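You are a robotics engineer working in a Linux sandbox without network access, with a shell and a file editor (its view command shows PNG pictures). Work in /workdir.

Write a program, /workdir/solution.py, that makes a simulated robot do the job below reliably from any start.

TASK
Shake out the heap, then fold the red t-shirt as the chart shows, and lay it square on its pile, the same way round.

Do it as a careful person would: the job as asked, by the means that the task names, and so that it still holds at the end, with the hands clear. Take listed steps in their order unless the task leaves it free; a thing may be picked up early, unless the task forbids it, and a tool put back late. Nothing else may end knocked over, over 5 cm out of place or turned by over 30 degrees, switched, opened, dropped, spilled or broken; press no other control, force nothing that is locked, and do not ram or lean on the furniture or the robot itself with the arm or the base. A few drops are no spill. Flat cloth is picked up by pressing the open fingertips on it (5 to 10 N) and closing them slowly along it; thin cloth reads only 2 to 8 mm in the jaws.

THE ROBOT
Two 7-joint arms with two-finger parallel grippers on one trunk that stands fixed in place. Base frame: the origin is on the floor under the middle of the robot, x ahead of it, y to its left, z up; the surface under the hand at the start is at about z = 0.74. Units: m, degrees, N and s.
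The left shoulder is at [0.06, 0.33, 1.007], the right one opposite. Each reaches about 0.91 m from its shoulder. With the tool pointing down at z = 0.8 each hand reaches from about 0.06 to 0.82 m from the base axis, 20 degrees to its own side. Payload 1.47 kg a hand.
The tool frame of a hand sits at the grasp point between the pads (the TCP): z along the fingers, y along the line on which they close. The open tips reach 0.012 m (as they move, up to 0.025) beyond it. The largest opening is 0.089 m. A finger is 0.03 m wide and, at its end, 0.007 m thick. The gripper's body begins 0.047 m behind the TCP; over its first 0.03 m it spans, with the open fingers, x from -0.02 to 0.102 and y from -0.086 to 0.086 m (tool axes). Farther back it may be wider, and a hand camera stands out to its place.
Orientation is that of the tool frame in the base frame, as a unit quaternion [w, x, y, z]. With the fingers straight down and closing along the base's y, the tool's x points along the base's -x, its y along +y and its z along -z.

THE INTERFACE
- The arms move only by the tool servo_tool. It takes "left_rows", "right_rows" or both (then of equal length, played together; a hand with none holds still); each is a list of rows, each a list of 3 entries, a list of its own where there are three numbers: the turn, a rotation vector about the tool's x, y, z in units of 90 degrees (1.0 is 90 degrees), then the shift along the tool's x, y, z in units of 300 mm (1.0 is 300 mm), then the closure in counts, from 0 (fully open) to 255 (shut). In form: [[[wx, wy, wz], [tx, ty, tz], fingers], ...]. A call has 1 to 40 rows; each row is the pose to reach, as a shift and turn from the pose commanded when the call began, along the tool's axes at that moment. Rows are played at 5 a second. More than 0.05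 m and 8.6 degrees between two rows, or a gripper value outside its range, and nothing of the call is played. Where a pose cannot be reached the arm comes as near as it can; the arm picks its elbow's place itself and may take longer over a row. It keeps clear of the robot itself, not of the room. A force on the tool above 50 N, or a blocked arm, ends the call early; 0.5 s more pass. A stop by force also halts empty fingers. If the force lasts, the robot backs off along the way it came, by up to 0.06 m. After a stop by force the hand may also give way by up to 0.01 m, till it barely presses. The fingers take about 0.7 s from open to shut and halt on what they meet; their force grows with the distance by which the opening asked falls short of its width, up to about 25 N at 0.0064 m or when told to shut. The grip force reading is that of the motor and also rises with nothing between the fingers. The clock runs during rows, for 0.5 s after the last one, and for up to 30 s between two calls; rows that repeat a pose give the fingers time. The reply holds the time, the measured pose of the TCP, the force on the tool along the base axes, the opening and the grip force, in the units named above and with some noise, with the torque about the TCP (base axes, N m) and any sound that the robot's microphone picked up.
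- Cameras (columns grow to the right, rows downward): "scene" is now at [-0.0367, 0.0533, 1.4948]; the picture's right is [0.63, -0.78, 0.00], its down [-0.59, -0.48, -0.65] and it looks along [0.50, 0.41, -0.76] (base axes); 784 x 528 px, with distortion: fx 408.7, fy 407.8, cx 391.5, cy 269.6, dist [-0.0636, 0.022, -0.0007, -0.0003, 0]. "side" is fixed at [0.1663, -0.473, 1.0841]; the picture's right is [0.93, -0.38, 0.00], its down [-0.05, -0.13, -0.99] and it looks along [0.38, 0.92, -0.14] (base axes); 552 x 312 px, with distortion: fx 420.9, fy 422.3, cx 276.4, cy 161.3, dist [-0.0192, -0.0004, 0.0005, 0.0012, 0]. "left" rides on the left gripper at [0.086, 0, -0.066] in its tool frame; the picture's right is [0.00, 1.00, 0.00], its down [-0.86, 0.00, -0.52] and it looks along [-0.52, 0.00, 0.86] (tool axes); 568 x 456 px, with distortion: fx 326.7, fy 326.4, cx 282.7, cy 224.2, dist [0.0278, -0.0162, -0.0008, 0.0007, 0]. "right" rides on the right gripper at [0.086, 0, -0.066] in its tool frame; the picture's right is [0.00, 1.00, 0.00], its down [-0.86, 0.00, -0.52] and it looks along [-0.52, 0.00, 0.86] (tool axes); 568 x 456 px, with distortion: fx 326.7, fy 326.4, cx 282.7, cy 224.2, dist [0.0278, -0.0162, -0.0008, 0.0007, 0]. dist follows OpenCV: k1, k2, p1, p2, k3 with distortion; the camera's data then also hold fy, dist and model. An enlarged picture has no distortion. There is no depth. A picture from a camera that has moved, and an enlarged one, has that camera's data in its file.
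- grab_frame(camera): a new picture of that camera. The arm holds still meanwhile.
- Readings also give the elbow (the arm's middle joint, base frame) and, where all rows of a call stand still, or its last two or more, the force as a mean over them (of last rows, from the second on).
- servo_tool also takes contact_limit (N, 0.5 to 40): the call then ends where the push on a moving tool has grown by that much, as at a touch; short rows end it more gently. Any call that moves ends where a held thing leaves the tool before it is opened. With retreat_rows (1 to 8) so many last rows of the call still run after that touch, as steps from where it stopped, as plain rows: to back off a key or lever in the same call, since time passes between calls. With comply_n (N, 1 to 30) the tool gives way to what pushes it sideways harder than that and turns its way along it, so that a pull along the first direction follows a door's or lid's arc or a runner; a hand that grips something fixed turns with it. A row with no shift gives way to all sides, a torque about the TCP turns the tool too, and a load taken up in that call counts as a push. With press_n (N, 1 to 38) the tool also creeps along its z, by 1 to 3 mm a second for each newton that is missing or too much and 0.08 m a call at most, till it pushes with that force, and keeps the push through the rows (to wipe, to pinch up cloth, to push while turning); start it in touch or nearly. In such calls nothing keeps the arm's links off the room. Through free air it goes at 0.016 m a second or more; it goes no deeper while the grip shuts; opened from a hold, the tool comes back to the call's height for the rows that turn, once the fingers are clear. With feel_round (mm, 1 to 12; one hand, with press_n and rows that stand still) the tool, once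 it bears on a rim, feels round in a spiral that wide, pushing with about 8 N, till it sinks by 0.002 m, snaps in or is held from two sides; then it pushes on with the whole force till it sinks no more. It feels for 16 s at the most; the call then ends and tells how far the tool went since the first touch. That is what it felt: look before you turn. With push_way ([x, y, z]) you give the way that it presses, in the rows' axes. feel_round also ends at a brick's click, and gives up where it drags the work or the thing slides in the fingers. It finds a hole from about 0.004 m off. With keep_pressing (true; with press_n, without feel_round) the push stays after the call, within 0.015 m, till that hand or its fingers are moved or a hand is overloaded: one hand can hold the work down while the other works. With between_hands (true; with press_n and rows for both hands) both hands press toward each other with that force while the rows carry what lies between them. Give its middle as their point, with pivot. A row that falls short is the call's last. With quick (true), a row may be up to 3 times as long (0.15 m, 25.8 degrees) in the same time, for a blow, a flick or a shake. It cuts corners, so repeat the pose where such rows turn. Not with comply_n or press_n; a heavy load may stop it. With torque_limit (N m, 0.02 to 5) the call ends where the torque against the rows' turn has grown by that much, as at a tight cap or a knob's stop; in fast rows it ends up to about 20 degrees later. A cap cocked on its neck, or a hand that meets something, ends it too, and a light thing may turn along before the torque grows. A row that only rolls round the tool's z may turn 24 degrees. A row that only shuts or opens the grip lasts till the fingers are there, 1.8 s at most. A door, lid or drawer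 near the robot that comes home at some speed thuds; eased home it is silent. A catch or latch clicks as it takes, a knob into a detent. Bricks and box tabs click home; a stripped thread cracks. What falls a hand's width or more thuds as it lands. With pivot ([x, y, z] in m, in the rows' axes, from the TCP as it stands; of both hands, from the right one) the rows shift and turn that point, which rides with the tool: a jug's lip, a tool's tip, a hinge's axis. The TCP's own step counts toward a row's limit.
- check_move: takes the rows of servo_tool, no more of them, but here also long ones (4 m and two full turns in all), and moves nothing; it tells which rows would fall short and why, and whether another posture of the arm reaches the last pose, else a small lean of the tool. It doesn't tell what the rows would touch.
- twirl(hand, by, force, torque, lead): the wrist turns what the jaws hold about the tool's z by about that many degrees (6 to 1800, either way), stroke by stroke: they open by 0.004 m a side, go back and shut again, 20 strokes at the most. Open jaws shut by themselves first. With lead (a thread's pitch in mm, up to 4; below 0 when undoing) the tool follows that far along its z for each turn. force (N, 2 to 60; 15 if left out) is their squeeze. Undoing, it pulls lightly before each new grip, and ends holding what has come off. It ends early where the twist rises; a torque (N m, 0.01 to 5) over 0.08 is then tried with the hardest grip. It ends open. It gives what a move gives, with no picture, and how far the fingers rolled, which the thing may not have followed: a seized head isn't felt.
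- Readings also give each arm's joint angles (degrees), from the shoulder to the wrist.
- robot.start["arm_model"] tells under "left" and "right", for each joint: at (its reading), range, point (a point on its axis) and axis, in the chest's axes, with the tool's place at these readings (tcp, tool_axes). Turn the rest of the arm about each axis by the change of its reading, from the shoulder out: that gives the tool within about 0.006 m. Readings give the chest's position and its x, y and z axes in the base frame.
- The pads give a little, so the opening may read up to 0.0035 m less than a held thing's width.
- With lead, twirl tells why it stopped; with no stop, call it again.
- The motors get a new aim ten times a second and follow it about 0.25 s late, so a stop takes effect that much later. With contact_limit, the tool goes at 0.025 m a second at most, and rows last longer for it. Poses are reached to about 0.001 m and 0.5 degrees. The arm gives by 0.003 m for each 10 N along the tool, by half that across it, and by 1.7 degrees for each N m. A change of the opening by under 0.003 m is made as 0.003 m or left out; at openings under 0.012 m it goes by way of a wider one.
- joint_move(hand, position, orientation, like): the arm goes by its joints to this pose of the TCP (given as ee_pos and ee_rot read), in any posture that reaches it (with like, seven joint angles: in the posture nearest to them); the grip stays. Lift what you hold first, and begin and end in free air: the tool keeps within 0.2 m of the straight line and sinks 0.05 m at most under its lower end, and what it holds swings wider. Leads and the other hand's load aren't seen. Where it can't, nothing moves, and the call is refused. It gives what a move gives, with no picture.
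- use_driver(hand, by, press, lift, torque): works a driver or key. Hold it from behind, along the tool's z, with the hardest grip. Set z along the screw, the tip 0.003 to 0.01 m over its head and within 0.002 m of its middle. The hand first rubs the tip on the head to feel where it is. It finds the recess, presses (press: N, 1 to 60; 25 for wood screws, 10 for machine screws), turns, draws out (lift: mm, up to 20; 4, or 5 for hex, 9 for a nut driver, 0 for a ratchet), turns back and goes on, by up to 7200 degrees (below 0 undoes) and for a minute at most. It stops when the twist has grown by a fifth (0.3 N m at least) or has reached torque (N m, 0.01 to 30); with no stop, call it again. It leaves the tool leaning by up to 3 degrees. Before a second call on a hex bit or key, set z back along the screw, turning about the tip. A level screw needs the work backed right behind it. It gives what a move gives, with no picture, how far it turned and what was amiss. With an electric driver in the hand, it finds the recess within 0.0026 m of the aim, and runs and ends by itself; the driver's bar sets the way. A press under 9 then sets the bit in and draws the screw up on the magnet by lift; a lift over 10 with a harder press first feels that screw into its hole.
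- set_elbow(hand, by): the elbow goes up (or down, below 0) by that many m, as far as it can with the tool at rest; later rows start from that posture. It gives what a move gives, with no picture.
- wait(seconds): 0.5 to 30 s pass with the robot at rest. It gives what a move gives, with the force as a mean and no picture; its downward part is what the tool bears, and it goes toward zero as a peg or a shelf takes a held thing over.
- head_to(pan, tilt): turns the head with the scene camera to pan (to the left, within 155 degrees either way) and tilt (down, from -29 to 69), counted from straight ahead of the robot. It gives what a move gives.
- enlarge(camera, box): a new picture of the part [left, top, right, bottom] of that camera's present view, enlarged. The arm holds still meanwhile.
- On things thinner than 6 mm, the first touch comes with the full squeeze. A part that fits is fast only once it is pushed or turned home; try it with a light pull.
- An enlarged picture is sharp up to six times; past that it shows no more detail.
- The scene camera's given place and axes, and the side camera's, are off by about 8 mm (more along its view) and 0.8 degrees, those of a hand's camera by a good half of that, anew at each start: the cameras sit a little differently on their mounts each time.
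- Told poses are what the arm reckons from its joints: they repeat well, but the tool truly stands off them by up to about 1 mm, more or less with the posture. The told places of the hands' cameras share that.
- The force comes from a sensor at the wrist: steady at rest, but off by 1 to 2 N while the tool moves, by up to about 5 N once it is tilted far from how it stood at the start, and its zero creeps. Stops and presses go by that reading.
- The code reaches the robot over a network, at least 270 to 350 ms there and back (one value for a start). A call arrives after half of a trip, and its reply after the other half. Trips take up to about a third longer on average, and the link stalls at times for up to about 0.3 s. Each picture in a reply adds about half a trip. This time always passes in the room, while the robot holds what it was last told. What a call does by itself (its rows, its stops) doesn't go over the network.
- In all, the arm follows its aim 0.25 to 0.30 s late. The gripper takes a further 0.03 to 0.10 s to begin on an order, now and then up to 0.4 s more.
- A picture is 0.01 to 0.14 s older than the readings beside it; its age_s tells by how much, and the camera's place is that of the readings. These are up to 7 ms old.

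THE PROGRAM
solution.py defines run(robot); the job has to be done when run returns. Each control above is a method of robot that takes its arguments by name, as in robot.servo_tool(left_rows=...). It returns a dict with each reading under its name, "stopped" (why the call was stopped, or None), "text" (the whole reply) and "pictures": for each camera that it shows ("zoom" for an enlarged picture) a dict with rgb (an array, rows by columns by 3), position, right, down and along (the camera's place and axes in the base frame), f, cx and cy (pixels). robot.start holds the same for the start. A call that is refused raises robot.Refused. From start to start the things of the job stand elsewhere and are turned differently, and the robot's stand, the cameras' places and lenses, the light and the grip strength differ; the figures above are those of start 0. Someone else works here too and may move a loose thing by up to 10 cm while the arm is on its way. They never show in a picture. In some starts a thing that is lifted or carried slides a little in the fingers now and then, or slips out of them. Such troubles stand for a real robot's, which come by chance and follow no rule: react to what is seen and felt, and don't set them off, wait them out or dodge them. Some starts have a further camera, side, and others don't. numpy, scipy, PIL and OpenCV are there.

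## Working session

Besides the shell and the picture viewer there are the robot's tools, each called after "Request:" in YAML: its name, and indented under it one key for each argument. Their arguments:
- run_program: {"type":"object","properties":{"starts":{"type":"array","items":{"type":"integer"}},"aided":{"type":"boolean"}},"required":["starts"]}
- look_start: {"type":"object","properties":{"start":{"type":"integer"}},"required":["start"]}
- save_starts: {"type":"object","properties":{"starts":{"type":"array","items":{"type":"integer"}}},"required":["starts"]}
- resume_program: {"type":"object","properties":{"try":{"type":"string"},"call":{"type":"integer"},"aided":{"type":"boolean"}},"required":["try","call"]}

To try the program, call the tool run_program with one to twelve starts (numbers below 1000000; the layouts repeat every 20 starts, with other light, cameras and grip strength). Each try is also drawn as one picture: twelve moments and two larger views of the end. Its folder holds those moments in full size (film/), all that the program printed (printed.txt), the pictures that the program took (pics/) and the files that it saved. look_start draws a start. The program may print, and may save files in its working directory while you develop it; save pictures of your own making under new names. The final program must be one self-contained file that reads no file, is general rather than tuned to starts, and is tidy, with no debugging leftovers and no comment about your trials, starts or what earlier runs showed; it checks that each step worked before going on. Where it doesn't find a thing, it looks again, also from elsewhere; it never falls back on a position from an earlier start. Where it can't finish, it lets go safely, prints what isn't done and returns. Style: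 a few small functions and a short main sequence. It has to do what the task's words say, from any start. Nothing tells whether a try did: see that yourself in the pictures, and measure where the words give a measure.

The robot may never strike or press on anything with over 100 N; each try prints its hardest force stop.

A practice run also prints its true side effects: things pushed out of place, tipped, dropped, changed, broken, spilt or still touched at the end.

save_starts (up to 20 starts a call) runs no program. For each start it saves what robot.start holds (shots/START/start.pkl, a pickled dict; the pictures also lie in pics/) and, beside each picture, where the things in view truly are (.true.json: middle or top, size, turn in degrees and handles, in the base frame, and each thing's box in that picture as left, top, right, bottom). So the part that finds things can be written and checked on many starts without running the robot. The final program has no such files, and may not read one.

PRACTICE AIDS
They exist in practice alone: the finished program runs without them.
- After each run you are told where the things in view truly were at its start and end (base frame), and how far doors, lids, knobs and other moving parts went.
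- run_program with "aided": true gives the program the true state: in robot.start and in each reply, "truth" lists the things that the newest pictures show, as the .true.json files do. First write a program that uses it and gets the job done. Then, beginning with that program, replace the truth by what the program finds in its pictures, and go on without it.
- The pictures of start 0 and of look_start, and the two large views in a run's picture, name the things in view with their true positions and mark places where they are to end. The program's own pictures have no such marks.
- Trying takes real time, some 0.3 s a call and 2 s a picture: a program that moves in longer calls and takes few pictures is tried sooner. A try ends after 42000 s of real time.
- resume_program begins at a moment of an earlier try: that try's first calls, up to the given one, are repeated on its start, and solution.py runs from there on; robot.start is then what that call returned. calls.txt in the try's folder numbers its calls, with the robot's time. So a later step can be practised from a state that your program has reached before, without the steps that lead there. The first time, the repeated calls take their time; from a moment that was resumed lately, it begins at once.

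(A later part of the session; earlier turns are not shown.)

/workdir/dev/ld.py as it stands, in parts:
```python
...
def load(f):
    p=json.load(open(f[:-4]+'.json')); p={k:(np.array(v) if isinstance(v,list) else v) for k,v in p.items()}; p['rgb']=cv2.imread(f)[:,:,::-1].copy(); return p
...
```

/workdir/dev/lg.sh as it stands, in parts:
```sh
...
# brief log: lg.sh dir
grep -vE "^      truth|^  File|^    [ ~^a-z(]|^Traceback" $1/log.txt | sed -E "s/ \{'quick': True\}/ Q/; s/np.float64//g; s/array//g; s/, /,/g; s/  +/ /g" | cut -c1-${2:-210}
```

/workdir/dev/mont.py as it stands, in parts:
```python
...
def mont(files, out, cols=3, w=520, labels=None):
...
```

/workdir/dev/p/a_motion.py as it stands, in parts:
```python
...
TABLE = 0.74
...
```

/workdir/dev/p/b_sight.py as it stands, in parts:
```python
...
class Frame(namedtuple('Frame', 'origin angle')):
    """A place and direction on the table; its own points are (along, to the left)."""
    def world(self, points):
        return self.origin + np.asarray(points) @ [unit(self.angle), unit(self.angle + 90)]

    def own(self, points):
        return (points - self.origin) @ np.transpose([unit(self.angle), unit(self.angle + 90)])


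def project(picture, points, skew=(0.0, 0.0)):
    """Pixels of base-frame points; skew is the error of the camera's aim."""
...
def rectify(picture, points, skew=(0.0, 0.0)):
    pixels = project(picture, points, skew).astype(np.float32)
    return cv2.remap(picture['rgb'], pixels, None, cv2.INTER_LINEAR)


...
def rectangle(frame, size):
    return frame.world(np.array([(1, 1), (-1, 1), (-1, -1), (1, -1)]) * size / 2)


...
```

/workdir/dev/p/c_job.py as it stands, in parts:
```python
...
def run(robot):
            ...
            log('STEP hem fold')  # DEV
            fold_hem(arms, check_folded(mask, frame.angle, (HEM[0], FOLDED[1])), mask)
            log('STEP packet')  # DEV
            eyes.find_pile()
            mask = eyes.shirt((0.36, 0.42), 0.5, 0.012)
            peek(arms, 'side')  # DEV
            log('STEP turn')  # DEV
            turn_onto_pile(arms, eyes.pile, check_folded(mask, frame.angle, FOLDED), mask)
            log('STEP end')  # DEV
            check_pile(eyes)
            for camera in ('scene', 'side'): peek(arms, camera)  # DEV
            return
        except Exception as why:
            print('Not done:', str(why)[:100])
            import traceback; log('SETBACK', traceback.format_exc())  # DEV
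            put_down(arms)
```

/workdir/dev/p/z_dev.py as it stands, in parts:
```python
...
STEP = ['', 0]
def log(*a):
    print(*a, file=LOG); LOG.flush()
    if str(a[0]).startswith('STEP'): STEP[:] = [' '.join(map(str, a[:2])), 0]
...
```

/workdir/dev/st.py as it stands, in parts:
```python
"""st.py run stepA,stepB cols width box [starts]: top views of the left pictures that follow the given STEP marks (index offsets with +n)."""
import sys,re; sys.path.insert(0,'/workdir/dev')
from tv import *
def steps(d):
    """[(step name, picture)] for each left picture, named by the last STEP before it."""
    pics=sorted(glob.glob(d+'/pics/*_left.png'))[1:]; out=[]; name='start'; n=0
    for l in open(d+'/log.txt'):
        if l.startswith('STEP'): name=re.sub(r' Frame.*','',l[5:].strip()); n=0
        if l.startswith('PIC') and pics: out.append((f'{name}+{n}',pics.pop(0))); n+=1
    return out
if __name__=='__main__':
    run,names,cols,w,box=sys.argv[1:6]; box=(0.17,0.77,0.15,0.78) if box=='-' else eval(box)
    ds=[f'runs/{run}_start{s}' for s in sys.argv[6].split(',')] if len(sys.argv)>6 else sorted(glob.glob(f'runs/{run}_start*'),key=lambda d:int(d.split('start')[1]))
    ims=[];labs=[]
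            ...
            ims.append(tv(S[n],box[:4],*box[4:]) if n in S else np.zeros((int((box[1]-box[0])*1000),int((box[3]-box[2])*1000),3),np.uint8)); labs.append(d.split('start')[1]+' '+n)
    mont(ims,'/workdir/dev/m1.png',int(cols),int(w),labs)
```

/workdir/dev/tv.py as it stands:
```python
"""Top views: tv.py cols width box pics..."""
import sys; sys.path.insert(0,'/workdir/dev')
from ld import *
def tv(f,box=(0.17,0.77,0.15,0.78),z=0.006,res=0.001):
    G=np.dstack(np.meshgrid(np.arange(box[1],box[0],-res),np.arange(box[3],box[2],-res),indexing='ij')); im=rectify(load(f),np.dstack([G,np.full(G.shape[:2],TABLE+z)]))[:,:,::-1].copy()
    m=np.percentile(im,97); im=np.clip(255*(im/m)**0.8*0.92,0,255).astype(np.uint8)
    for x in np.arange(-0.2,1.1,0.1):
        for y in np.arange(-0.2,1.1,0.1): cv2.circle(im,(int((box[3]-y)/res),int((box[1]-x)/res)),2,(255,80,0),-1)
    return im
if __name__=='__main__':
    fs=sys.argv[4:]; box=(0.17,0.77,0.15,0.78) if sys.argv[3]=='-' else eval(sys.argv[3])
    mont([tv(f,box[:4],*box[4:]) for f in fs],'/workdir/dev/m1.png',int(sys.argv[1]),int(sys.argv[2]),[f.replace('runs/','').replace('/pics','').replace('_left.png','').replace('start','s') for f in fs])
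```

Request:
run_program:
  starts: [20,21,22,25,27,29,31,34,23,24,33,26]
  aided: true

```text
start 20: the program ran to its end; ended at 210 s after 108 calls; force stops 0; side effects: none; picture: runs/012_start20/film.png
truly, at the start (base frame, m): red t-shirt middle [0.443, 0.434, 0.772], its own corners (two of the hem, then the upper outer ends) [[0.364, 0.43, 0.741], [0.436, 0.439, 0.741], [0.492, 0.336, 0.741], [0.388, 0.511, 0.741]], the middle of its top edge [0.527, 0.412, 0.745], 20% lying open; folded red t-shirt middle [0.465, 0.06, 0.779], turned -86.0 degrees; folded red t-shirt middle [0.477, 0.067, 0.758], turned -89.0 degrees; shirt board middle [0.47, 0.065, 0.746], turned -87.0 degrees
truly, at the end (base frame, m): red t-shirt middle [0.455, 0.07, 0.801], its own corners (two of the hem, then the upper outer ends) [[0.502, 0.135, 0.791], [0.516, -0.031, 0.772], [0.479, 0.08, 0.794], [0.523, 0.06, 0.794]], the middle of its top edge [0.585, 0.102, 0.78], 34% lying open; folded red t-shirt middle [0.465, 0.06, 0.779], turned -86.0 degrees; folded red t-shirt middle [0.477, 0.067, 0.758], turned -89.0 degrees; shirt board middle [0.47, 0.065, 0.746], turned -87.0 degrees

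start 21: the program ran to its end; ended at 335 s after 159 calls; force stops 0; side effects: none; picture: runs/012_start21/film.png
truly, at the start (base frame, m): red t-shirt middle [0.443, 0.434, 0.772], its own corners (two of the hem, then the upper outer ends) [[0.364, 0.43, 0.741], [0.436, 0.439, 0.741], [0.492, 0.336, 0.741], [0.388, 0.511, 0.741]], the middle of its top edge [0.527, 0.412, 0.745], 20% lying open; folded red t-shirt middle [0.392, 0.055, 0.779], turned -74.0 degrees; folded red t-shirt middle [0.402, 0.066, 0.758], turned -77.0 degrees; shirt board middle [0.396, 0.06, 0.746], turned -75.0 degrees
truly, at the end (base frame, m): red t-shirt middle [0.389, 0.053, 0.803], its own corners (two of the hem, then the upper outer ends) [[0.468, 0.125, 0.795], [0.475, 0.022, 0.798], [0.429, 0.082, 0.796], [0.456, 0.045, 0.805]], the middle of its top edge [0.502, 0.092, 0.79], 29% lying open; folded red t-shirt middle [0.392, 0.055, 0.779], turned -74.0 degrees; folded red t-shirt middle [0.402, 0.066, 0.758], turned -77.0 degrees; shirt board middle [0.396, 0.06, 0.746], turned -75.0 degrees

start 22: the program ran to its end; ended at 198 s after 102 calls; force stops 0; side effects: none; picture: runs/012_start22/film.png
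truly, at the start (base frame, m): red t-shirt middle [0.443, 0.434, 0.772], its own corners (two of the hem, then the upper outer ends) [[0.364, 0.43, 0.741], [0.436, 0.439, 0.741], [0.492, 0.336, 0.741], [0.388, 0.511, 0.741]], the middle of its top edge [0.527, 0.412, 0.745], 20% lying open; folded red t-shirt middle [0.457, 0.074, 0.779], turned -86.0 degrees; folded red t-shirt middle [0.469, 0.08, 0.758], turned -89.0 degrees; shirt board middle [0.461, 0.079, 0.746], turned -88.0 degrees
truly, at the end (base frame, m): red t-shirt middle [0.45, 0.073, 0.802], its own corners (two of the hem, then the upper outer ends) [[0.53, 0.149, 0.797], [0.524, -0.002, 0.791], [0.485, 0.081, 0.803], [0.489, 0.029, 0.799]], the middle of its top edge [0.577, 0.087, 0.789], 30% lying open; folded red t-shirt middle [0.457, 0.074, 0.779], turned -86.0 degrees; folded red t-shirt middle [0.469, 0.08, 0.758], turned -89.0 degrees

start 25: the program ran to its end; ended at 264 s after 115 calls; force stops 0; side effects: none; picture: runs/012_start25/film.png
truly, at the start (base frame, m): red t-shirt middle [0.443, 0.434, 0.772], its own corners (two of the hem, then the upper outer ends) [[0.364, 0.43, 0.741], [0.436, 0.439, 0.741], [0.492, 0.336, 0.741], [0.388, 0.511, 0.741]], the middle of its top edge [0.527, 0.412, 0.745], 20% lying open; folded red t-shirt middle [0.455, 0.039, 0.779], turned -94.0 degrees; folded red t-shirt middle [0.465, 0.039, 0.758], turned -97.0 degrees; shirt board middle [0.46, 0.044, 0.746], turned -95.0 degrees
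truly, at the end (base frame, m): red t-shirt middle [0.528, 0.539, 0.748], its own corners (two of the hem, then the upper outer ends) [[0.343, 0.555, 0.749], [0.568, 0.713, 0.742], [0.443, 0.697, 0.741], [0.515, 0.295, 0.746]], the middle of its top edge [0.476, 0.436, 0.742], 51% lying open; folded red t-shirt middle [0.455, 0.039, 0.779], turned -94.0 degrees; folded red t-shirt middle [0.465, 0.039, 0.758], turned -97.0 degrees; shirt board middle [0.46, 0.044, 0.746], turned -95.0 degrees
Not done: dev time limit
Not done: dev time limit

start 27: the program ran to its end; ended at 256 s after 121 calls; force stops 0; side effects: none; picture: runs/012_start27/film.png
truly, at the start (base frame, m): red t-shirt middle [0.443, 0.434, 0.772], its own corners (two of the hem, then the upper outer ends) [[0.364, 0.43, 0.741], [0.436, 0.439, 0.741], [0.492, 0.336, 0.741], [0.388, 0.511, 0.741]], the middle of its top edge [0.527, 0.412, 0.745], 20% lying open; folded red t-shirt middle [0.456, 0.071, 0.779], turned -63.0 degrees; folded red t-shirt middle [0.463, 0.076, 0.758], turned -66.0 degrees; shirt board middle [0.458, 0.077, 0.746], turned -65.0 degrees
truly, at the end (base frame, m): red t-shirt middle [0.488, 0.547, 0.748], its own corners (two of the hem, then the upper outer ends) [[0.492, 0.316, 0.742], [0.479, 0.463, 0.744], [0.643, 0.751, 0.754], [0.274, 0.462, 0.747]], the middle of its top edge [0.398, 0.693, 0.742], 69% lying open; folded red t-shirt middle [0.456, 0.071, 0.779], turned -63.0 degrees; folded red t-shirt middle [0.463, 0.076, 0.758], turned -66.0 degrees
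Not done: stopped in row 7 (left hand): the arm was blocked (arm near the other arm); the commanded pose is no
Not done: dev time limit

start 29: the program ran to its end; ended at 207 s after 102 calls; force stops 0; side effects: none; picture: runs/012_start29/film.png
truly, at the start (base frame, m): red t-shirt middle [0.443, 0.434, 0.772], its own corners (two of the hem, then the upper outer ends) [[0.364, 0.43, 0.741], [0.436, 0.439, 0.741], [0.492, 0.336, 0.741], [0.388, 0.511, 0.741]], the middle of its top edge [0.527, 0.412, 0.745], 20% lying open; folded red t-shirt middle [0.391, 0.067, 0.779], turned -83.0 degrees; folded red t-shirt middle [0.402, 0.077, 0.758], turned -85.0 degrees; shirt board middle [0.395, 0.072, 0.746], turned -84.0 degrees
truly, at the end (base frame, m): red t-shirt middle [0.383, 0.066, 0.803], its own corners (two of the hem, then the upper outer ends) [[0.455, 0.109, 0.791], [0.448, 0.019, 0.794], [0.408, 0.094, 0.805], [0.445, 0.052, 0.8]], the middle of its top edge [0.514, 0.087, 0.781], 31% lying open; folded red t-shirt middle [0.391, 0.067, 0.779], turned -83.0 degrees; folded red t-shirt middle [0.402, 0.077, 0.758], turned -85.0 degrees; shirt board middle [0.395, 0.072, 0.746], turned -84.0 degrees

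start 31: the program ran to its end; ended at 269 s after 125 calls; force stops 0; side effects: none; picture: runs/012_start31/film.png
truly, at the start (base frame, m): red t-shirt middle [0.443, 0.434, 0.772], its own corners (two of the hem, then the upper outer ends) [[0.364, 0.43, 0.741], [0.436, 0.439, 0.741], [0.492, 0.336, 0.741], [0.388, 0.511, 0.741]], the middle of its top edge [0.527, 0.412, 0.745], 20% lying open; folded red t-shirt middle [0.381, 0.058, 0.779], turned -99.0 degrees; folded red t-shirt middle [0.39, 0.055, 0.758], turned -102.0 degrees; shirt board middle [0.386, 0.062, 0.746], turned -101.0 degrees
truly, at the end (base frame, m): red t-shirt middle [0.494, 0.543, 0.745], its own corners (two of the hem, then the upper outer ends) [[0.284, 0.401, 0.743], [0.321, 0.716, 0.742], [0.62, 0.771, 0.746], [0.527, 0.3, 0.744]], the middle of its top edge [0.495, 0.555, 0.746], 71% lying open; folded red t-shirt middle [0.381, 0.058, 0.779], turned -99.0 degrees; folded red t-shirt middle [0.39, 0.055, 0.758], turned -102.0 degrees; shirt board middle [0.386, 0.062, 0.746], turned -101.0 degrees
Not done: stopped in row 6 (left hand): the arm was blocked (arm near the other arm); the commanded pose is no
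Not done: dev time limit

start 34: the program ran to its end; ended at 214 s after 113 calls; force stops 0; side effects: none; picture: runs/012_start34/film.png
truly, at the start (base frame, m): red t-shirt middle [0.443, 0.434, 0.772], its own corners (two of the hem, then the upper outer ends) [[0.364, 0.43, 0.741], [0.436, 0.439, 0.741], [0.492, 0.336, 0.741], [0.388, 0.511, 0.741]], the middle of its top edge [0.527, 0.412, 0.745], 20% lying open; folded red t-shirt middle [0.419, 0.039, 0.779], turned -87.0 degrees; folded red t-shirt middle [0.43, 0.044, 0.758], turned -90.0 degrees; shirt board middle [0.424, 0.044, 0.746], turned -88.0 degrees
truly, at the end (base frame, m): red t-shirt middle [0.407, 0.047, 0.803], its own corners (two of the hem, then the upper outer ends) [[0.489, 0.084, 0.799], [0.482, -0.018, 0.793], [0.454, 0.051, 0.795], [0.433, 0.052, 0.813]], the middle of its top edge [0.537, 0.072, 0.784], 31% lying open; folded red t-shirt middle [0.419, 0.039, 0.779], turned -87.0 degrees; folded red t-shirt middle [0.43, 0.044, 0.758], turned -90.0 degrees; shirt board middle [0.424, 0.044, 0.746], turned -88.0 degrees

start 23: the program ran to its end; ended at 375 s after 174 calls; force stops 0; side effects: none; picture: runs/012_start23/film.png
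truly, at the start (base frame, m): red t-shirt middle [0.437, 0.416, 0.772], its own corners (two of the hem, then the upper outer ends) [[0.516, 0.421, 0.741], [0.444, 0.412, 0.741], [0.387, 0.514, 0.741], [0.492, 0.339, 0.741]], the middle of its top edge [0.353, 0.438, 0.745], 20% lying open; folded red t-shirt middle [0.352, 0.03, 0.779], turned -89.0 degrees; folded red t-shirt middle [0.362, 0.034, 0.758], turned -92.0 degrees; shirt board middle [0.358, 0.035, 0.746], turned -90.0 degrees
truly, at the end (base frame, m): red t-shirt middle [0.343, 0.037, 0.802], its own corners (two of the hem, then the upper outer ends) [[0.417, 0.091, 0.801], [0.411, -0.023, 0.798], [0.383, 0.077, 0.801], [0.376, 0.005, 0.81]], the middle of its top edge [0.473, 0.044, 0.784], 31% lying open; folded red t-shirt middle [0.352, 0.031, 0.779], turned -89.0 degrees; folded red t-shirt middle [0.362, 0.034, 0.758], turned -92.0 degrees; shirt board middle [0.358, 0.035, 0.746], turned -90.0 degrees

start 24: the program ran to its end; ended at 291 s after 133 calls; force stops 0; side effects: none; picture: runs/012_start24/film.png
truly, at the start (base frame, m): red t-shirt middle [0.437, 0.416, 0.772], its own corners (two of the hem, then the upper outer ends) [[0.516, 0.421, 0.741], [0.444, 0.412, 0.741], [0.387, 0.514, 0.741], [0.492, 0.339, 0.741]], the middle of its top edge [0.353, 0.438, 0.745], 20% lying open; folded red t-shirt middle [0.466, 0.053, 0.779], turned -91.0 degrees; folded red t-shirt middle [0.476, 0.054, 0.758], turned -94.0 degrees; shirt board middle [0.471, 0.057, 0.746], turned -92.0 degrees
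truly, at the end (base frame, m): red t-shirt middle [0.509, 0.52, 0.746], its own corners (two of the hem, then the upper outer ends) [[0.299, 0.373, 0.742], [0.327, 0.698, 0.744], [0.614, 0.733, 0.75], [0.554, 0.296, 0.747]], the middle of its top edge [0.511, 0.532, 0.746], 72% lying open; folded red t-shirt middle [0.466, 0.053, 0.779], turned -91.0 degrees; folded red t-shirt middle [0.476, 0.054, 0.758], turned -94.0 degrees; shirt board middle [0.471, 0.057, 0.746], turned -92.0 degrees
Not done: dev time limit
Not done: dev time limit

start 33: the program ran to its end; ended at 344 s after 154 calls; force stops 0; side effects: none; picture: runs/012_start33/film.png
truly, at the start (base frame, m): red t-shirt middle [0.437, 0.416, 0.772], its own corners (two of the hem, then the upper outer ends) [[0.516, 0.421, 0.741], [0.444, 0.412, 0.741], [0.387, 0.514, 0.741], [0.492, 0.339, 0.741]], the middle of its top edge [0.353, 0.438, 0.745], 20% lying open; folded red t-shirt middle [0.464, 0.084, 0.779], turned -80.0 degrees; folded red t-shirt middle [0.475, 0.096, 0.758], turned -83.0 degrees; shirt board middle [0.468, 0.089, 0.746], turned -82.0 degrees
truly, at the end (base frame, m): red t-shirt middle [0.441, 0.434, 0.749], its own corners (two of the hem, then the upper outer ends) [[0.676, 0.468, 0.747], [0.603, 0.301, 0.742], [0.367, 0.383, 0.747], [0.326, 0.532, 0.769]], the middle of its top edge [0.278, 0.462, 0.748], 73% lying open; folded red t-shirt middle [0.464, 0.084, 0.779], turned -80.0 degrees
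Not done: stopped in row 9 (left hand): the arm was blocked (arm near the other arm); the commanded pose is no
Not done: dev time limit

start 26: the program ran to its end; ended at 395 s after 186 calls; force stops 0; side effects: none; picture: runs/012_start26/film.png
truly, at the start (base frame, m): red t-shirt middle [0.437, 0.416, 0.772], its own corners (two of the hem, then the upper outer ends) [[0.516, 0.42, 0.741], [0.444, 0.411, 0.741], [0.388, 0.514, 0.741], [0.492, 0.339, 0.741]], the middle of its top edge [0.353, 0.438, 0.745], 20% lying open; folded red t-shirt middle [0.403, 0.077, 0.779], turned -106.0 degrees; folded red t-shirt middle [0.413, 0.078, 0.758], turned -108.0 degrees; shirt board middle [0.41, 0.08, 0.746], turned -107.0 degrees
truly, at the end (base frame, m): red t-shirt middle [0.398, 0.085, 0.802], its own corners (two of the hem, then the upper outer ends) [[0.507, 0.114, 0.797], [0.448, 0.002, 0.792], [0.454, 0.076, 0.794], [0.411, 0.036, 0.81]], the middle of its top edge [0.524, 0.076, 0.789], 30% lying open; folded red t-shirt middle [0.404, 0.076, 0.779], turned -106.0 degrees; folded red t-shirt middle [0.413, 0.077, 0.758], turned -108.0 degrees
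```

```bash
cd /workdir; cat > dev/sm.sh <<'E'
#!/bin/bash
# summary of steps: sm.sh run [starts]
r=$1; shift; ds="$@"; [ -z "$ds" ] && ds=$(ls -d runs/${r}_start* | sed 's/.*start//' | sort -n)
for s in $ds; do f=runs/${r}_start$s/log.txt; echo "== $s: $(head -1 $f | tr -d "' " | cut -c1-230)"
awk '/^  t[0-9]/{t=$1} /^STEP/{printf "%s%s@%s ", $2, ($2=="side"?$3:""), t} /^place/{printf "[lay %s %s %s] ", $(NF-4), $(NF-2), $NF} /MISSED|TEST SLIP|put_down failed/{printf "<%s %s %s> ", $1,$2,$3} /^    STOP/{printf "<STOP> "} /^    ASTRAY/{printf "<ASTRAY> "} /^SETBACK/{printf "<SETBACK> "} /hem misfit/{printf "h%s ", $3} END{print t}' $f; done
E
chmod +x dev/sm.sh; dev/sm.sh 012
```

```text
== 20: {limit:250,drag:0.01,line:0.082,width:0.18,cuff_at:0.118,shift:0.0,corner_first:0,strip_drop:(0.036,0.018,0.02),ahead:0.0,sweep:0.035,slips:[]}
shake_by_ends0@t19.7 h0.46 lay_by_hem1@t55.2 [lay 0.005 0.045 0.969] side1@t86.8 side-1@t105.2 hem@t140.3 packet@t157.9 turn@t169.8 end@t205.3 t207.8
== 21: {limit:250,drag:0.01,line:0.082,width:0.18,cuff_at:0.118,shift:0.0,corner_first:0,strip_drop:(0.036,0.018,0.02),ahead:0.0,sweep:0.035,slips:[]}
shake_by_ends0@t19.1 h0.49 turn_round1@t52.5 h0.48 lay_by_hem2@t107.7 h0.64 turn_round3@t136.0 h0.64 lay_by_hem4@t196.3 [lay 0.006 0.021 0.978] side1@t225.2 side-1@t243.5 hem@t276.9 packet@t294.2 turn@t305.4 end@t331.3 t333.7
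== 22: {limit:250,drag:0.01,line:0.082,width:0.18,cuff_at:0.118,shift:0.0,corner_first:0,strip_drop:(0.036,0.018,0.02),ahead:0.0,sweep:0.035,slips:[]}
shake_by_ends0@t19.6 h0.43 lay_by_hem1@t51.1 [lay 0.004 0.021 0.987] side1@t82.1 side-1@t100.1 hem@t133.8 packet@t151.7 turn@t164.5 end@t193.8 t196.3
== 23: {limit:250,drag:0.01,line:0.082,width:0.18,cuff_at:0.118,shift:-0.008,corner_first:0,strip_drop:(0.036,0.022,0.012),ahead:0.0,sweep:0.035,slips:[]}
shake_by_ends0@t19.9 h0.59 turn_round1@t51.4 h0.44 turn_round2@t106.3 h0.53 turn_round3@t166.9 h0.49 lay_by_hem4@t223.8 [lay 0.003 0.02 0.991] side1@t254.7 side-1@t273.3 hem@t309.0 packet@t327.3 turn@t340.4 end@t370.1 t372.6
== 24: {limit:250,drag:0.01,line:0.082,width:0.18,cuff_at:0.118,shift:0.0,corner_first:0,strip_drop:(0.036,0.018,0.02),ahead:0.0,sweep:0.035,slips:[]}
shake_by_ends0@t19.0 h0.53 turn_round1@t56.5 h0.51 turn_round2@t115.0 h0.58 turn_round3@t174.6 h0.56 turn_round4@t232.2 <SETBACK> <SETBACK> t290.4
== 25: {limit:250,drag:0.01,line:0.082,width:0.18,cuff_at:0.118,shift:0.0,corner_first:0,strip_drop:(0.036,0.018,0.02),ahead:0.0,sweep:0.035,slips:[]}
shake_by_ends0@t19.1 h0.41 turn_round1@t51.0 h0.48 lay_by_hem2@t109.2 h0.32 turn_round3@t139.4 h0.57 lay_by_hem4@t194.1 <STOP> <SETBACK> shake_by_ends5@t201.2 <ASTRAY> <SETBACK> trail6@t208.5 shake_by_ends7@t229.3 <SETBACK> <SETBACK> t263.1
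== 26: {limit:250,drag:0.045,line:0.082,width:0.18,cuff_at:0.13,shift:0.0,corner_first:1,strip_drop:(0.036,0.018,0.02),ahead:0.0,sweep:0.035,slips:[]}
shake_by_ends0@t19.8 h0.56 turn_round1@t52.7 h0.49 turn_round2@t109.1 h0.54 turn_round3@t165.3 h0.5 lay_by_hem4@t225.3 [lay 0.002 0.017 0.995] side1@t255.9 side-1@t293.7 hem@t327.3 packet@t345.5 turn@t357.4 end@t390.9 t393.2
== 27: {limit:250,drag:0.01,line:0.082,width:0.18,cuff_at:0.118,shift:0.0,corner_first:0,strip_drop:(0.036,0.018,0.02),ahead:0.0,sweep:0.035,slips:[]}
shake_by_ends0@t19.6 h0.48 lay_by_hem1@t55.3 [lay 0.005 0.037 0.969] side1@t86.9 side-1@t106.7 hem@t139.4 <STOP> <SETBACK> <STOP> <put_down failed > <STOP> <put_down failed > trail0@t163.3 shake_by_ends1@t184.1 h1.3 shake_by_ends2@t212.1 h1.3 shake_by_ends3@t242.4 <STOP> <SETBACK> <SETBACK> t250.7
== 29: {limit:250,drag:0.01,line:0.082,width:0.18,cuff_at:0.118,shift:0.0,corner_first:0,strip_drop:(0.036,0.018,0.02),ahead:0.0,sweep:0.035,slips:[]}
shake_by_ends0@t20.1 h0.4 lay_by_hem1@t54.3 [lay 0.01 0.02 0.975] side1@t86.1 side-1@t104.6 hem@t139.3 packet@t157.3 turn@t169.7 end@t202.4 t205.2
== 31: {limit:250,drag:0.01,line:0.082,width:0.18,cuff_at:0.118,shift:0.0,corner_first:0,strip_drop:(0.036,0.018,0.02),ahead:0.0,sweep:0.035,slips:[]}
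shake_by_ends0@t19.3 h0.38 lay_by_hem1@t52.1 [lay 0.017 0.056 0.932] side1@t83.4 side-1@t100.8 hem@t135.2 <STOP> <SETBACK> trail0@t159.5 shake_by_ends1@t181.0 h1.3 shake_by_ends2@t207.8 h1.3 shake_by_ends3@t238.7 <SETBACK> t267.9
== 33: {limit:320,drag:0.01,line:0.082,width:0.18,cuff_at:0.118,shift:0.0,corner_first:0,strip_drop:(0.036,0.018,0.02),ahead:0.0,sweep:0.035,slips:[(turn,1,[right])]}
shake_by_ends0@t19.4 h0.6 turn_round1@t49.8 <TEST SLIP ['right']> h0.51 lay_by_hem2@t109.6 [lay 0.014 0.025 0.966] side1@t140.3 side-1@t159.8 hem@t176.6 <STOP> <SETBACK> <STOP> <put_down failed > <STOP> <put_down failed > trail0@t201.8 shake_by_ends1@t221.5 h1.25 lay_by_hem2@t246.9 [lay 0.049 0.087 0.801] h0.46 lay_by_hem3@t282.6 [lay 0.048 0.089 0.808] h0.43 lay_by_hem4@t313.4 [lay 0.051 0.095 0.795] <SETBACK> t343.6
== 34: {limit:250,drag:0.045,line:0.082,width:0.18,cuff_at:0.118,shift:0.0,corner_first:1,strip_drop:(0.036,0.016,0.0),ahead:0.0,sweep:0.035,slips:[]}
shake_by_ends0@t18.6 h0.48 lay_by_hem1@t51.5 [lay 0.004 0.035 0.96] side1@t81.8 side-1@t114.1 hem@t151.1 packet@t168.3 turn@t180.4 end@t210.4 t212.8
```

```bash
cd /workdir; cat > dev/al.py <<'E'
"""al.py run starts cols width [first last]: all table pictures of these tries in order."""
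import sys; sys.path.insert(0,'/workdir/dev')
from st import *
run,ss,cols,w=sys.argv[1:5]; a,b=(int(sys.argv[5]),int(sys.argv[6])) if len(sys.argv)>5 else (0,99)
ims=[];labs=[]; cols=int(cols)
for s in ss.split(','):
    S=[(n,f) for n,f in steps(f'runs/{run}_start{s}')[4:] if n not in('packet+0','packet+1','packet+2','end+0')][a:b]
    for n,f in S: ims.append(tv(f,(0.17,0.77,0.15,0.85),0.006,0.002)); labs.append(s+' '+n.split(' {')[0].replace('shake_by_','').replace('lay_by_','').replace('+0',''))
    while len(ims)%cols: ims.append(ims[-1]*0); labs.append('')
mont(ims,'/workdir/dev/m1.png',cols,int(w),labs)
E
sed -i "s/name=re.sub(r' Frame.\*','',l\[5:\].strip())/name=re.sub(r' (Frame|\\\\{).*','',l[5:].strip())/" dev/st.py; grep "name=re" dev/st.py; python3 dev/al.py 012 23,24,26,33 8 230 0 8
```

```text
        if l.startswith('STEP'): name=re.sub(r' (Frame|\{).*','',l[5:].strip()); n=0
```

View /workdir/dev/m1.png

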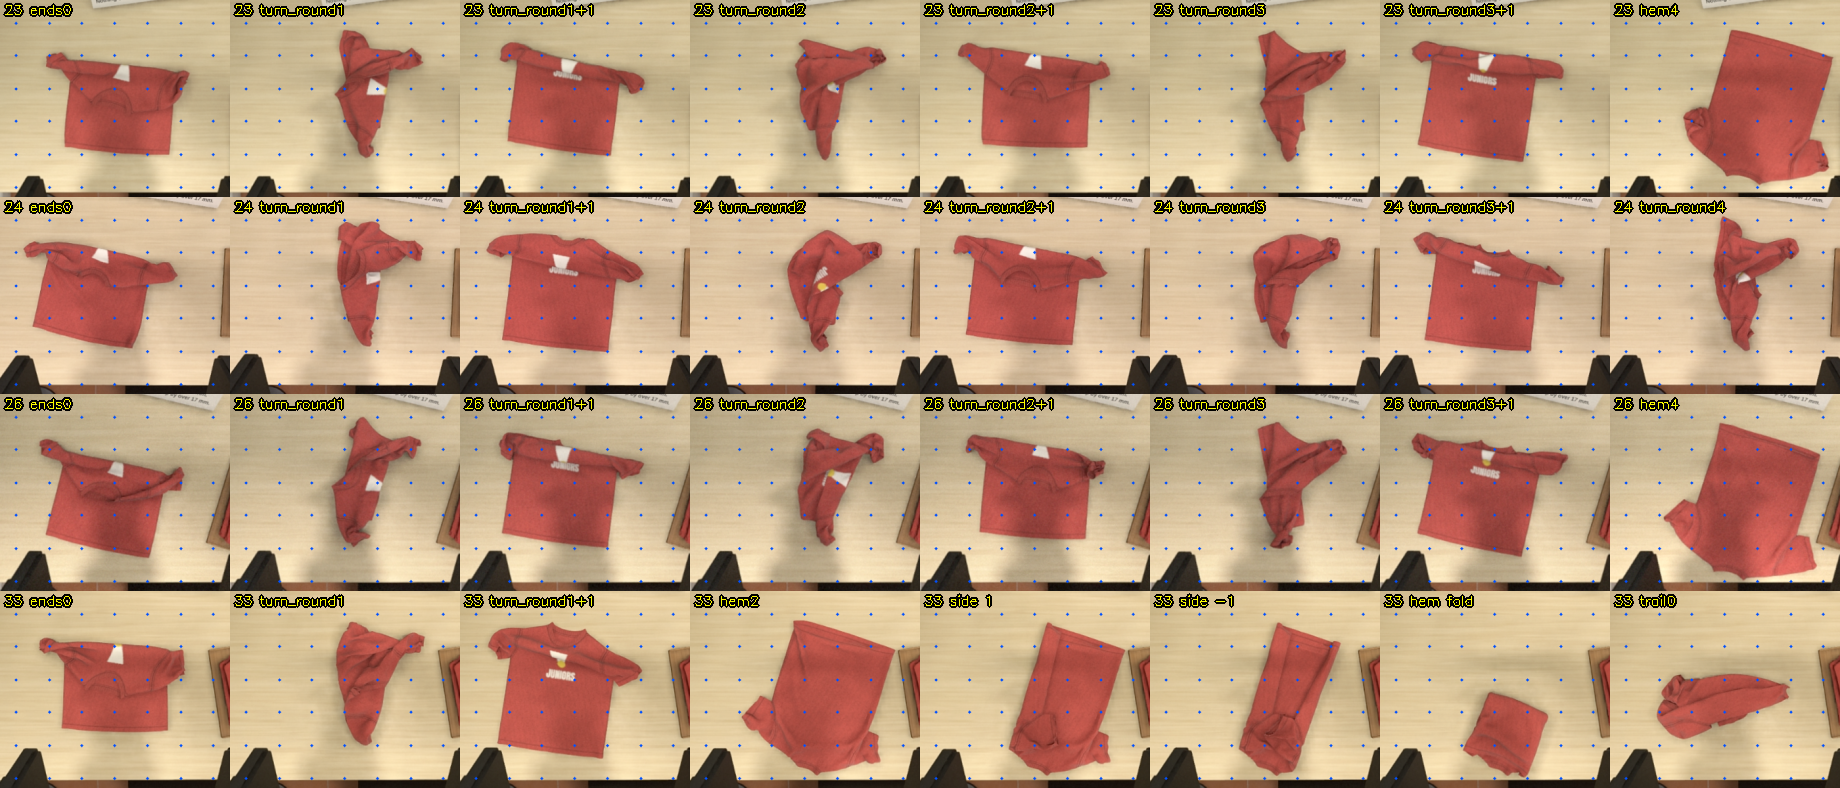

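```bash
cd /workdir; python3 dev/al.py 012 21,25,27,31,33 10 190 0 20; for s in 27 31 33; do echo "== $s"; sed -n '/STEP hem fold/,/STEP trail/p' runs/012_start$s/log.txt | grep -vE "^      truth|^  File|^    [ ~^a-z(]|^Traceback|^PIC" | sed -E "s/ \{'quick': True\}/ Q/; s/np.float64//g; s/array//g; s/, /,/g; s/  +/ /g" | cut -c1-230 | tail -n +6 | head -12; done
```

```text
== 27
 t146.5 r2163 n2 |l [0.659 0.449 0.748] e1 F[0.4,0.1,-0.5] o0.036 q[-19,55,8,65,0,74,62] |r [0.625 0.31 0.754] e2 F[-0.7,-1.2,3.6] o0.0365 q[30,78,34,52,-13,15,-21]
 t147.8 r2192 n2 |l [0.66 0.449 0.747] e3 F[-0.4,0.0,2.5] o0.036 q[-19,55,8,65,0,74,62] |r [0.626 0.31 0.754] e4 F[-0.7,-1.4,4.3] o0.0365 q[30,79,34,51,-13,15,-21]
 t149.4 r2235 n4 |l [0.642 0.454 0.747] e1 F[0.7,0.1,1.6] o0.0024 q[-20,51,8,72,0,72,61] |r [0.609 0.319 0.752] e2 F[0.7,-0.9,2.6] o0.0031 q[31,77,32,55,-13,13,-19]
 t153.9 r2368 n17 |l [0.3 0.544 0.762] e1 F[0.3,-0.2,0.0] o0.0024 q[-48,8,0,140,12,53,16] |r [0.26 0.411 0.764] e1 F[0.4,-0.2,0.8] o0.0031 q[66,57,13,69,-18,33,33]
 t156.6 r2465 n9 |l [0.285 0.55 0.763] e111 F[0.7,0.3,-0.4] o0.0305 q[-31,8,-19,140,14,54,12] |r [0.246 0.416 0.767] e109 F[-0.4,-0.7,0.6] o0.0305 q[68,57,12,69,-18,34,35]
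 STOP stopped in row 7 (left hand): the arm was blocked (arm near the other arm); the commanded pose is now the measured one
SETBACK Traceback (most recent call last):
<run_path>.Setback: stopped in row 7 (left hand): the arm was blocked (arm near the other arm); the commanded pose is now the measured one

 t158.7 r2521 n8 |l [0.288 0.555 0.782] e91 F[0.0,-0.3,-0.4] o0.0504 q[-31,6,-19,139,12,56,13] |r [0.246 0.412 0.793] e88 F[0.5,-0.3,2.6] o0.0504 q[68,54,12,72,-18,34,35]
 STOP stopped in row 7 (left hand): the arm was blocked (arm near the other arm); the commanded pose is now the measured one
put_down failed
== 31
 t143.0 r2226 n2 |l [0.655 0.424 0.748] e1 F[-0.2,0.0,0.2] o0.0355 q[-13,53,2,69,5,73,60] |r [0.617 0.277 0.752] e1 F[0.6,-2.0,1.8] o0.0355 q[28,72,30,58,-11,24,-18]
 t144.3 r2255 n2 |l [0.655 0.424 0.747] e2 F[-1.0,-0.4,2.6] o0.0355 q[-13,53,2,70,5,72,60] |r [0.618 0.276 0.752] e3 F[0.4,-2.7,3.8] o0.0355 q[29,72,29,57,-11,24,-17]
 t146.2 r2307 n4 |l [0.638 0.429 0.747] e1 F[0.3,-0.7,1.5] o0.0036 q[-14,49,2,76,6,70,59] |r [0.602 0.285 0.751] e0 F[1.0,-1.5,1.1] o0.0027 q[29,70,29,60,-11,22,-16]
 t150.6 r2444 n17 |l [0.305 0.526 0.762] e1 F[-0.6,0.2,0.7] o0.0032 q[-38,7,-7,142,14,52,15] |r [0.261 0.385 0.764] e2 F[0.8,-1.0,-0.2] o0.0027 q[64,52,14,80,-22,29,37]
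 t153.0 r2522 n9 |l [0.297 0.528 0.763] e111 F[-0.6,0.3,0.0] o0.0299 q[-39,6,-8,142,13,52,14] |r [0.25 0.388 0.765] e112 F[-0.4,-0.6,-0.6] o0.0296 q[65,52,14,79,-22,29,38]
 STOP stopped in row 6 (left hand): the arm was blocked (arm near the other arm); the commanded pose is now the measured one
SETBACK Traceback (most recent call last):
<run_path>.Setback: stopped in row 6 (left hand): the arm was blocked (arm near the other arm); the commanded pose is now the measured one

 t156.2 r2581 n8 |l [0.301 0.54 0.872] e1 F[-0.5,-0.3,0.2] o0.05 q[-39,-6,-9,135,9,71,19] |r [0.248 0.375 0.879] e2 F[0.8,-1.1,-0.6] o0.05 q[63,40,17,81,-18,40,36]
 t159.5 r2586 n8 Q |l [0.43 0.459 1.255] e1 F[-0.1,-0.3,0.0] o0.0884 q[-21,-27,-3,101,8,83,-23] |r [ 0.402 -0.221 1.069] e2 F[-0.2,0.2,0.0] o0.0887 q[25,-23,-6,121,-2,82,0]
STEP trail0 {'left': (([0.461,0.494]),-149)}
== 33
 t184.3 r3186 n2 |l [0.651 0.444 0.747] e0 F[-0.2,0.2,1.2] o0.0358 q[-10,54,-6,68,10,74,53] |r [0.604 0.303 0.753] e2 F[-1.1,-0.9,3.7] o0.0358 q[31,74,30,55,-14,22,-15]
 t185.9 r3220 n4 |l [0.634 0.451 0.748] e1 F[0.3,-0.3,0.7] o0.0045 q[-10,50,-6,74,11,72,52] |r [0.591 0.31 0.755] e4 F[1.1,-1.2,4.0] o0.0058 q[32,72,29,58,-14,20,-14]
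 t190.7 r3346 n16 |l [0.302 0.564 0.763] e1 F[-0.2,0.1,0.0] o0.0026 q[-33,11,-16,136,13,55,12] |r [0.254 0.425 0.763] e1 F[0.3,0.3,1.4] o0.0058 q[68,60,13,63,-20,36,32]
 t194.0 r3442 n9 |l [0.288 0.584 0.818] e54 F[-0.2,0.4,0.0] o0.0294 q[-12,6,-41,132,11,65,10] |r [0.231 0.424 0.827] e48 F[-1.4,1.2,3.5] o0.0294 q[69,52,13,68,-20,39,34]
 STOP stopped in row 9 (left hand): the arm was blocked (arm near the other arm); the commanded pose is now the measured one
SETBACK Traceback (most recent call last):
<run_path>.Setback: stopped in row 9 (left hand): the arm was blocked (arm near the other arm); the commanded pose is now the measured one

 t196.5 r3454 n7 |l [0.289 0.586 0.828] e54 F[-0.1,0.3,-0.9] o0.0506 q[-6,6,-47,132,11,66,10] |r [0.23 0.418 0.837] e56 F[-0.1,0.7,3.3] o0.0509 q[69,50,13,70,-19,39,34]
 STOP stopped in row 6 (left hand): the arm was blocked (arm near the other arm); the commanded pose is now the measured one
put_down failed
 t198.4 r3459 n7 |l [0.289 0.586 0.831] e61 F[-0.1,0.2,-0.1] o0.0506 q[-6,5,-47,131,11,67,10] |r [0.23 0.416 0.84 ] e63 F[-1.0,1.0,2.4] o0.0509 q[69,50,13,70,-19,39,34]
```

View /workdir/dev/m1.png

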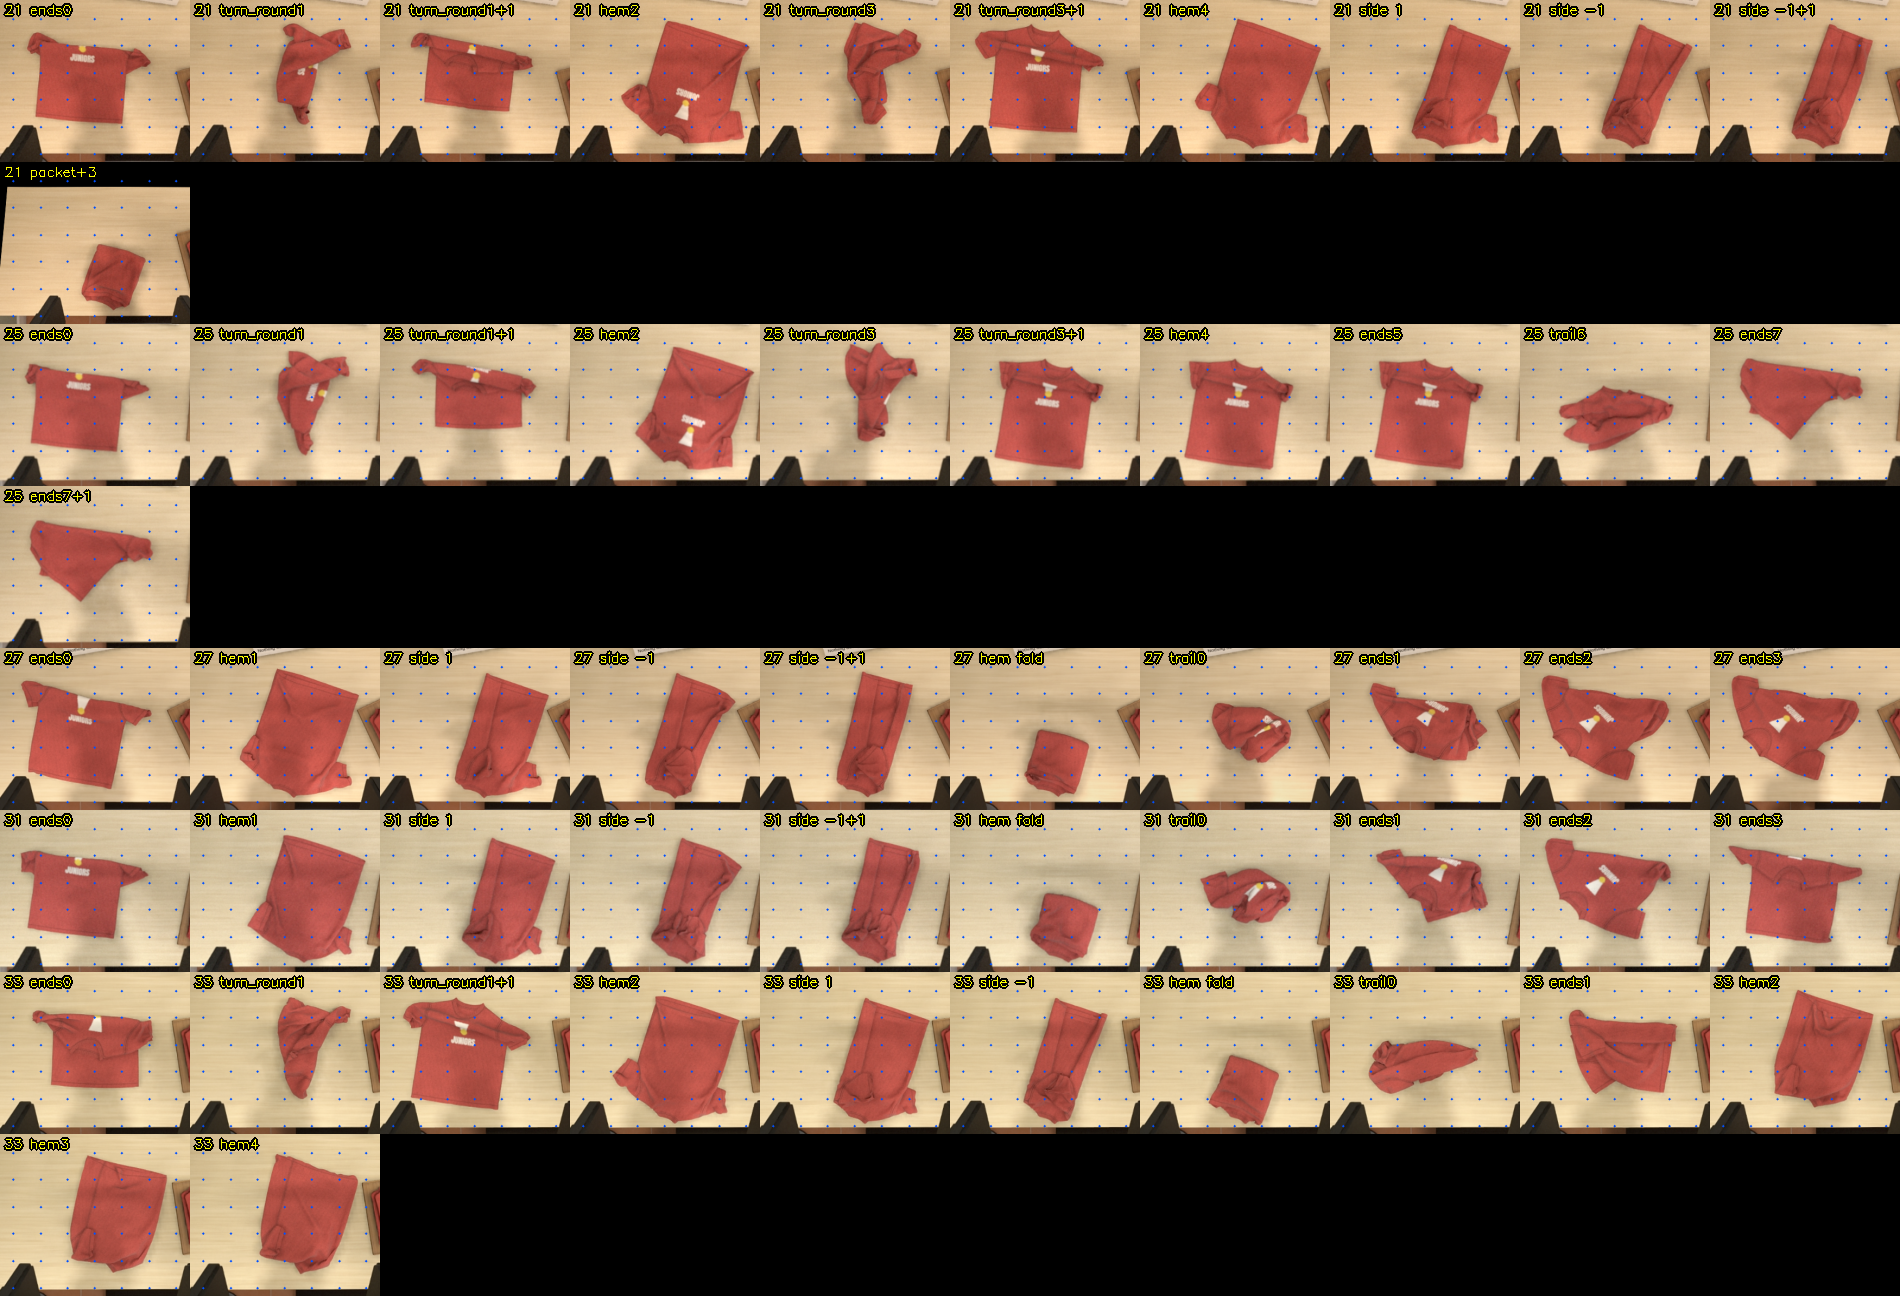

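```bash
cd /workdir; cat > dev/en.py <<'E'
"""en.py run [starts]: packet on the table, on the pile (in the pile's true frame) and from the side."""
import sys; sys.path.insert(0,'/workdir/dev')
from st import *
def framed(f,fr,z,half=(0.16,0.14),res=0.0008):
    G=np.dstack(np.meshgrid(np.arange(half[0],-half[0],-res),np.arange(half[1],-half[1],-res),indexing='ij')); W=fr.world(G)
    im=rectify(load(f[0]),np.dstack([W,np.full(W.shape[:2],TABLE+z)]),f[1])[:,:,::-1].copy(); im=np.clip(255*(im/np.percentile(im,97))**0.75*0.95,0,255).astype(np.uint8)
    px=lambda a,b:(int((half[1]-b)/res),int((half[0]-a)/res)); cv2.rectangle(im,px(0.11,0.09),px(-0.11,-0.09),(0,255,0),1); return im
def fl(s): return [float(x) for x in re.findall(r'-?\d+\.?\d*(?:e-?\d+)?',s.replace('float64',''))]
if __name__=='__main__':
  run=sys.argv[1]; ds=[f'runs/{run}_start{s}' for s in sys.argv[2].split(',')] if len(sys.argv)>2 else sorted(glob.glob(f'runs/{run}_start*'),key=lambda d:int(d.split('start')[1]))
  ims=[];labs=[]
  for d in ds:
    S=steps(d); txt=open(d+'/log.txt').read(); s=d.split('start')[1]
    if 'STEP end' not in txt: continue
    p=fl(re.findall(r'^pile.*',txt,re.M)[-1]); pk=fl(re.findall(r'^folded.*',txt,re.M)[-1]); k=max(i for i,(n,f) in enumerate(S) if n=='end+0')
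    ims+=[framed((S[k-1][1],p[6:8]),Frame(np.array(pk[:2]),pk[2]),0.012),framed((S[k][1],p[6:8]),Frame(np.array(p[:2]),p[2]),p[5]+0.018)]
    side=sorted(glob.glob(d+'/pics/*_side.png')); z=ims[-1]*0
    if len(side)>1:
        P=load(side[-1]); c=project(P,np.r_[p[:2],0.8]).astype(int); im=P['rgb'][:,:,::-1]; cut=cv2.getRectSubPix(np.ascontiguousarray(im),(220,125),tuple(map(float,c))); z[:199]=cv2.resize(cut,(350,199),interpolation=cv2.INTER_CUBIC)
    P=load(sorted(glob.glob(d+'/pics/*_scene.png'))[-1]); c=project(P,np.r_[p[:2],0.8]); cut=cv2.getRectSubPix(np.ascontiguousarray(P['rgb'][:,:,::-1]),(190,109),tuple(map(float,c))); z[199:]=cv2.resize(cut,(350,z.shape[0]-199),interpolation=cv2.INTER_CUBIC)
    ims.append(z); labs+=[s,s,s]
    t=re.findall(r'truth \[\[.*top (\S+) centre (\[.*?\]) corners (.*)',txt)[-1]; tp=eval(re.findall(r'truth pile (.*)',txt)[-1]); c,yaw=max((q for q in tp),key=lambda q:q[0][2]); F=Frame(np.array(c[:2]),yaw+90)
    print(s,'top',t[0],'centre',(F.own(np.array(eval(t[1])[:2]))*1000).round(),'corners',(F.own(np.array(eval(t[2]))[:,:2])*1000).round().astype(int).tolist(),'packet',pk[3:],'pile err',(F.own(np.array(p[:2]))*1000).round(),round(p[2]-F.angle,1))
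  mont(ims,'/workdir/dev/m1.png',6,320,labs)
E
python3 dev/en.py 012
```

```text
20 top 0.824 centre [-9. 11.] corners [[-109, 95], [-94, -103], [110, -74], [102, 109]] packet [0.216, 0.203, 0.01, 0.004, 0.974] pile err [2. 2.] -0.4
21 top 0.824 centre [-3. -1.] corners [[-100, 80], [-98, -91], [93, -101], [114, 85]] packet [0.209, 0.181, 0.007, 0.002, 0.98] pile err [2. 3.] -0.8
22 top 0.827 centre [-7. -1.] corners [[-99, 93], [-105, -89], [84, -96], [103, 88]] packet [0.21, 0.187, 0.01, 0.002, 0.982] pile err [1. 1.] -0.6
23 top 0.825 centre [-9.  6.] corners [[-104, 97], [-104, -87], [112, -78], [107, 101]] packet [0.213, 0.188, 0.007, 0.003, 0.982] pile err [3. 1.] 0.1
26 top 0.828 centre [-8.  7.] corners [[-99, -90], [95, -88], [104, 103], [-101, 100]] packet [0.208, 0.195, 0.011, 0.004, 0.983] pile err [1. 3.] 0.1
29 top 0.825 centre [-8. -0.] corners [[-99, 90], [-106, -93], [106, -91], [95, 98]] packet [0.216, 0.186, 0.007, 0.008, 0.974] pile err [1. 3.] -0.2
34 top 0.826 centre [-12.   9.] corners [[-104, 107], [-99, -97], [109, -78], [124, 83]] packet [0.209, 0.203, 0.011, 0.005, 0.965] pile err [1. 2.] 0.0
```

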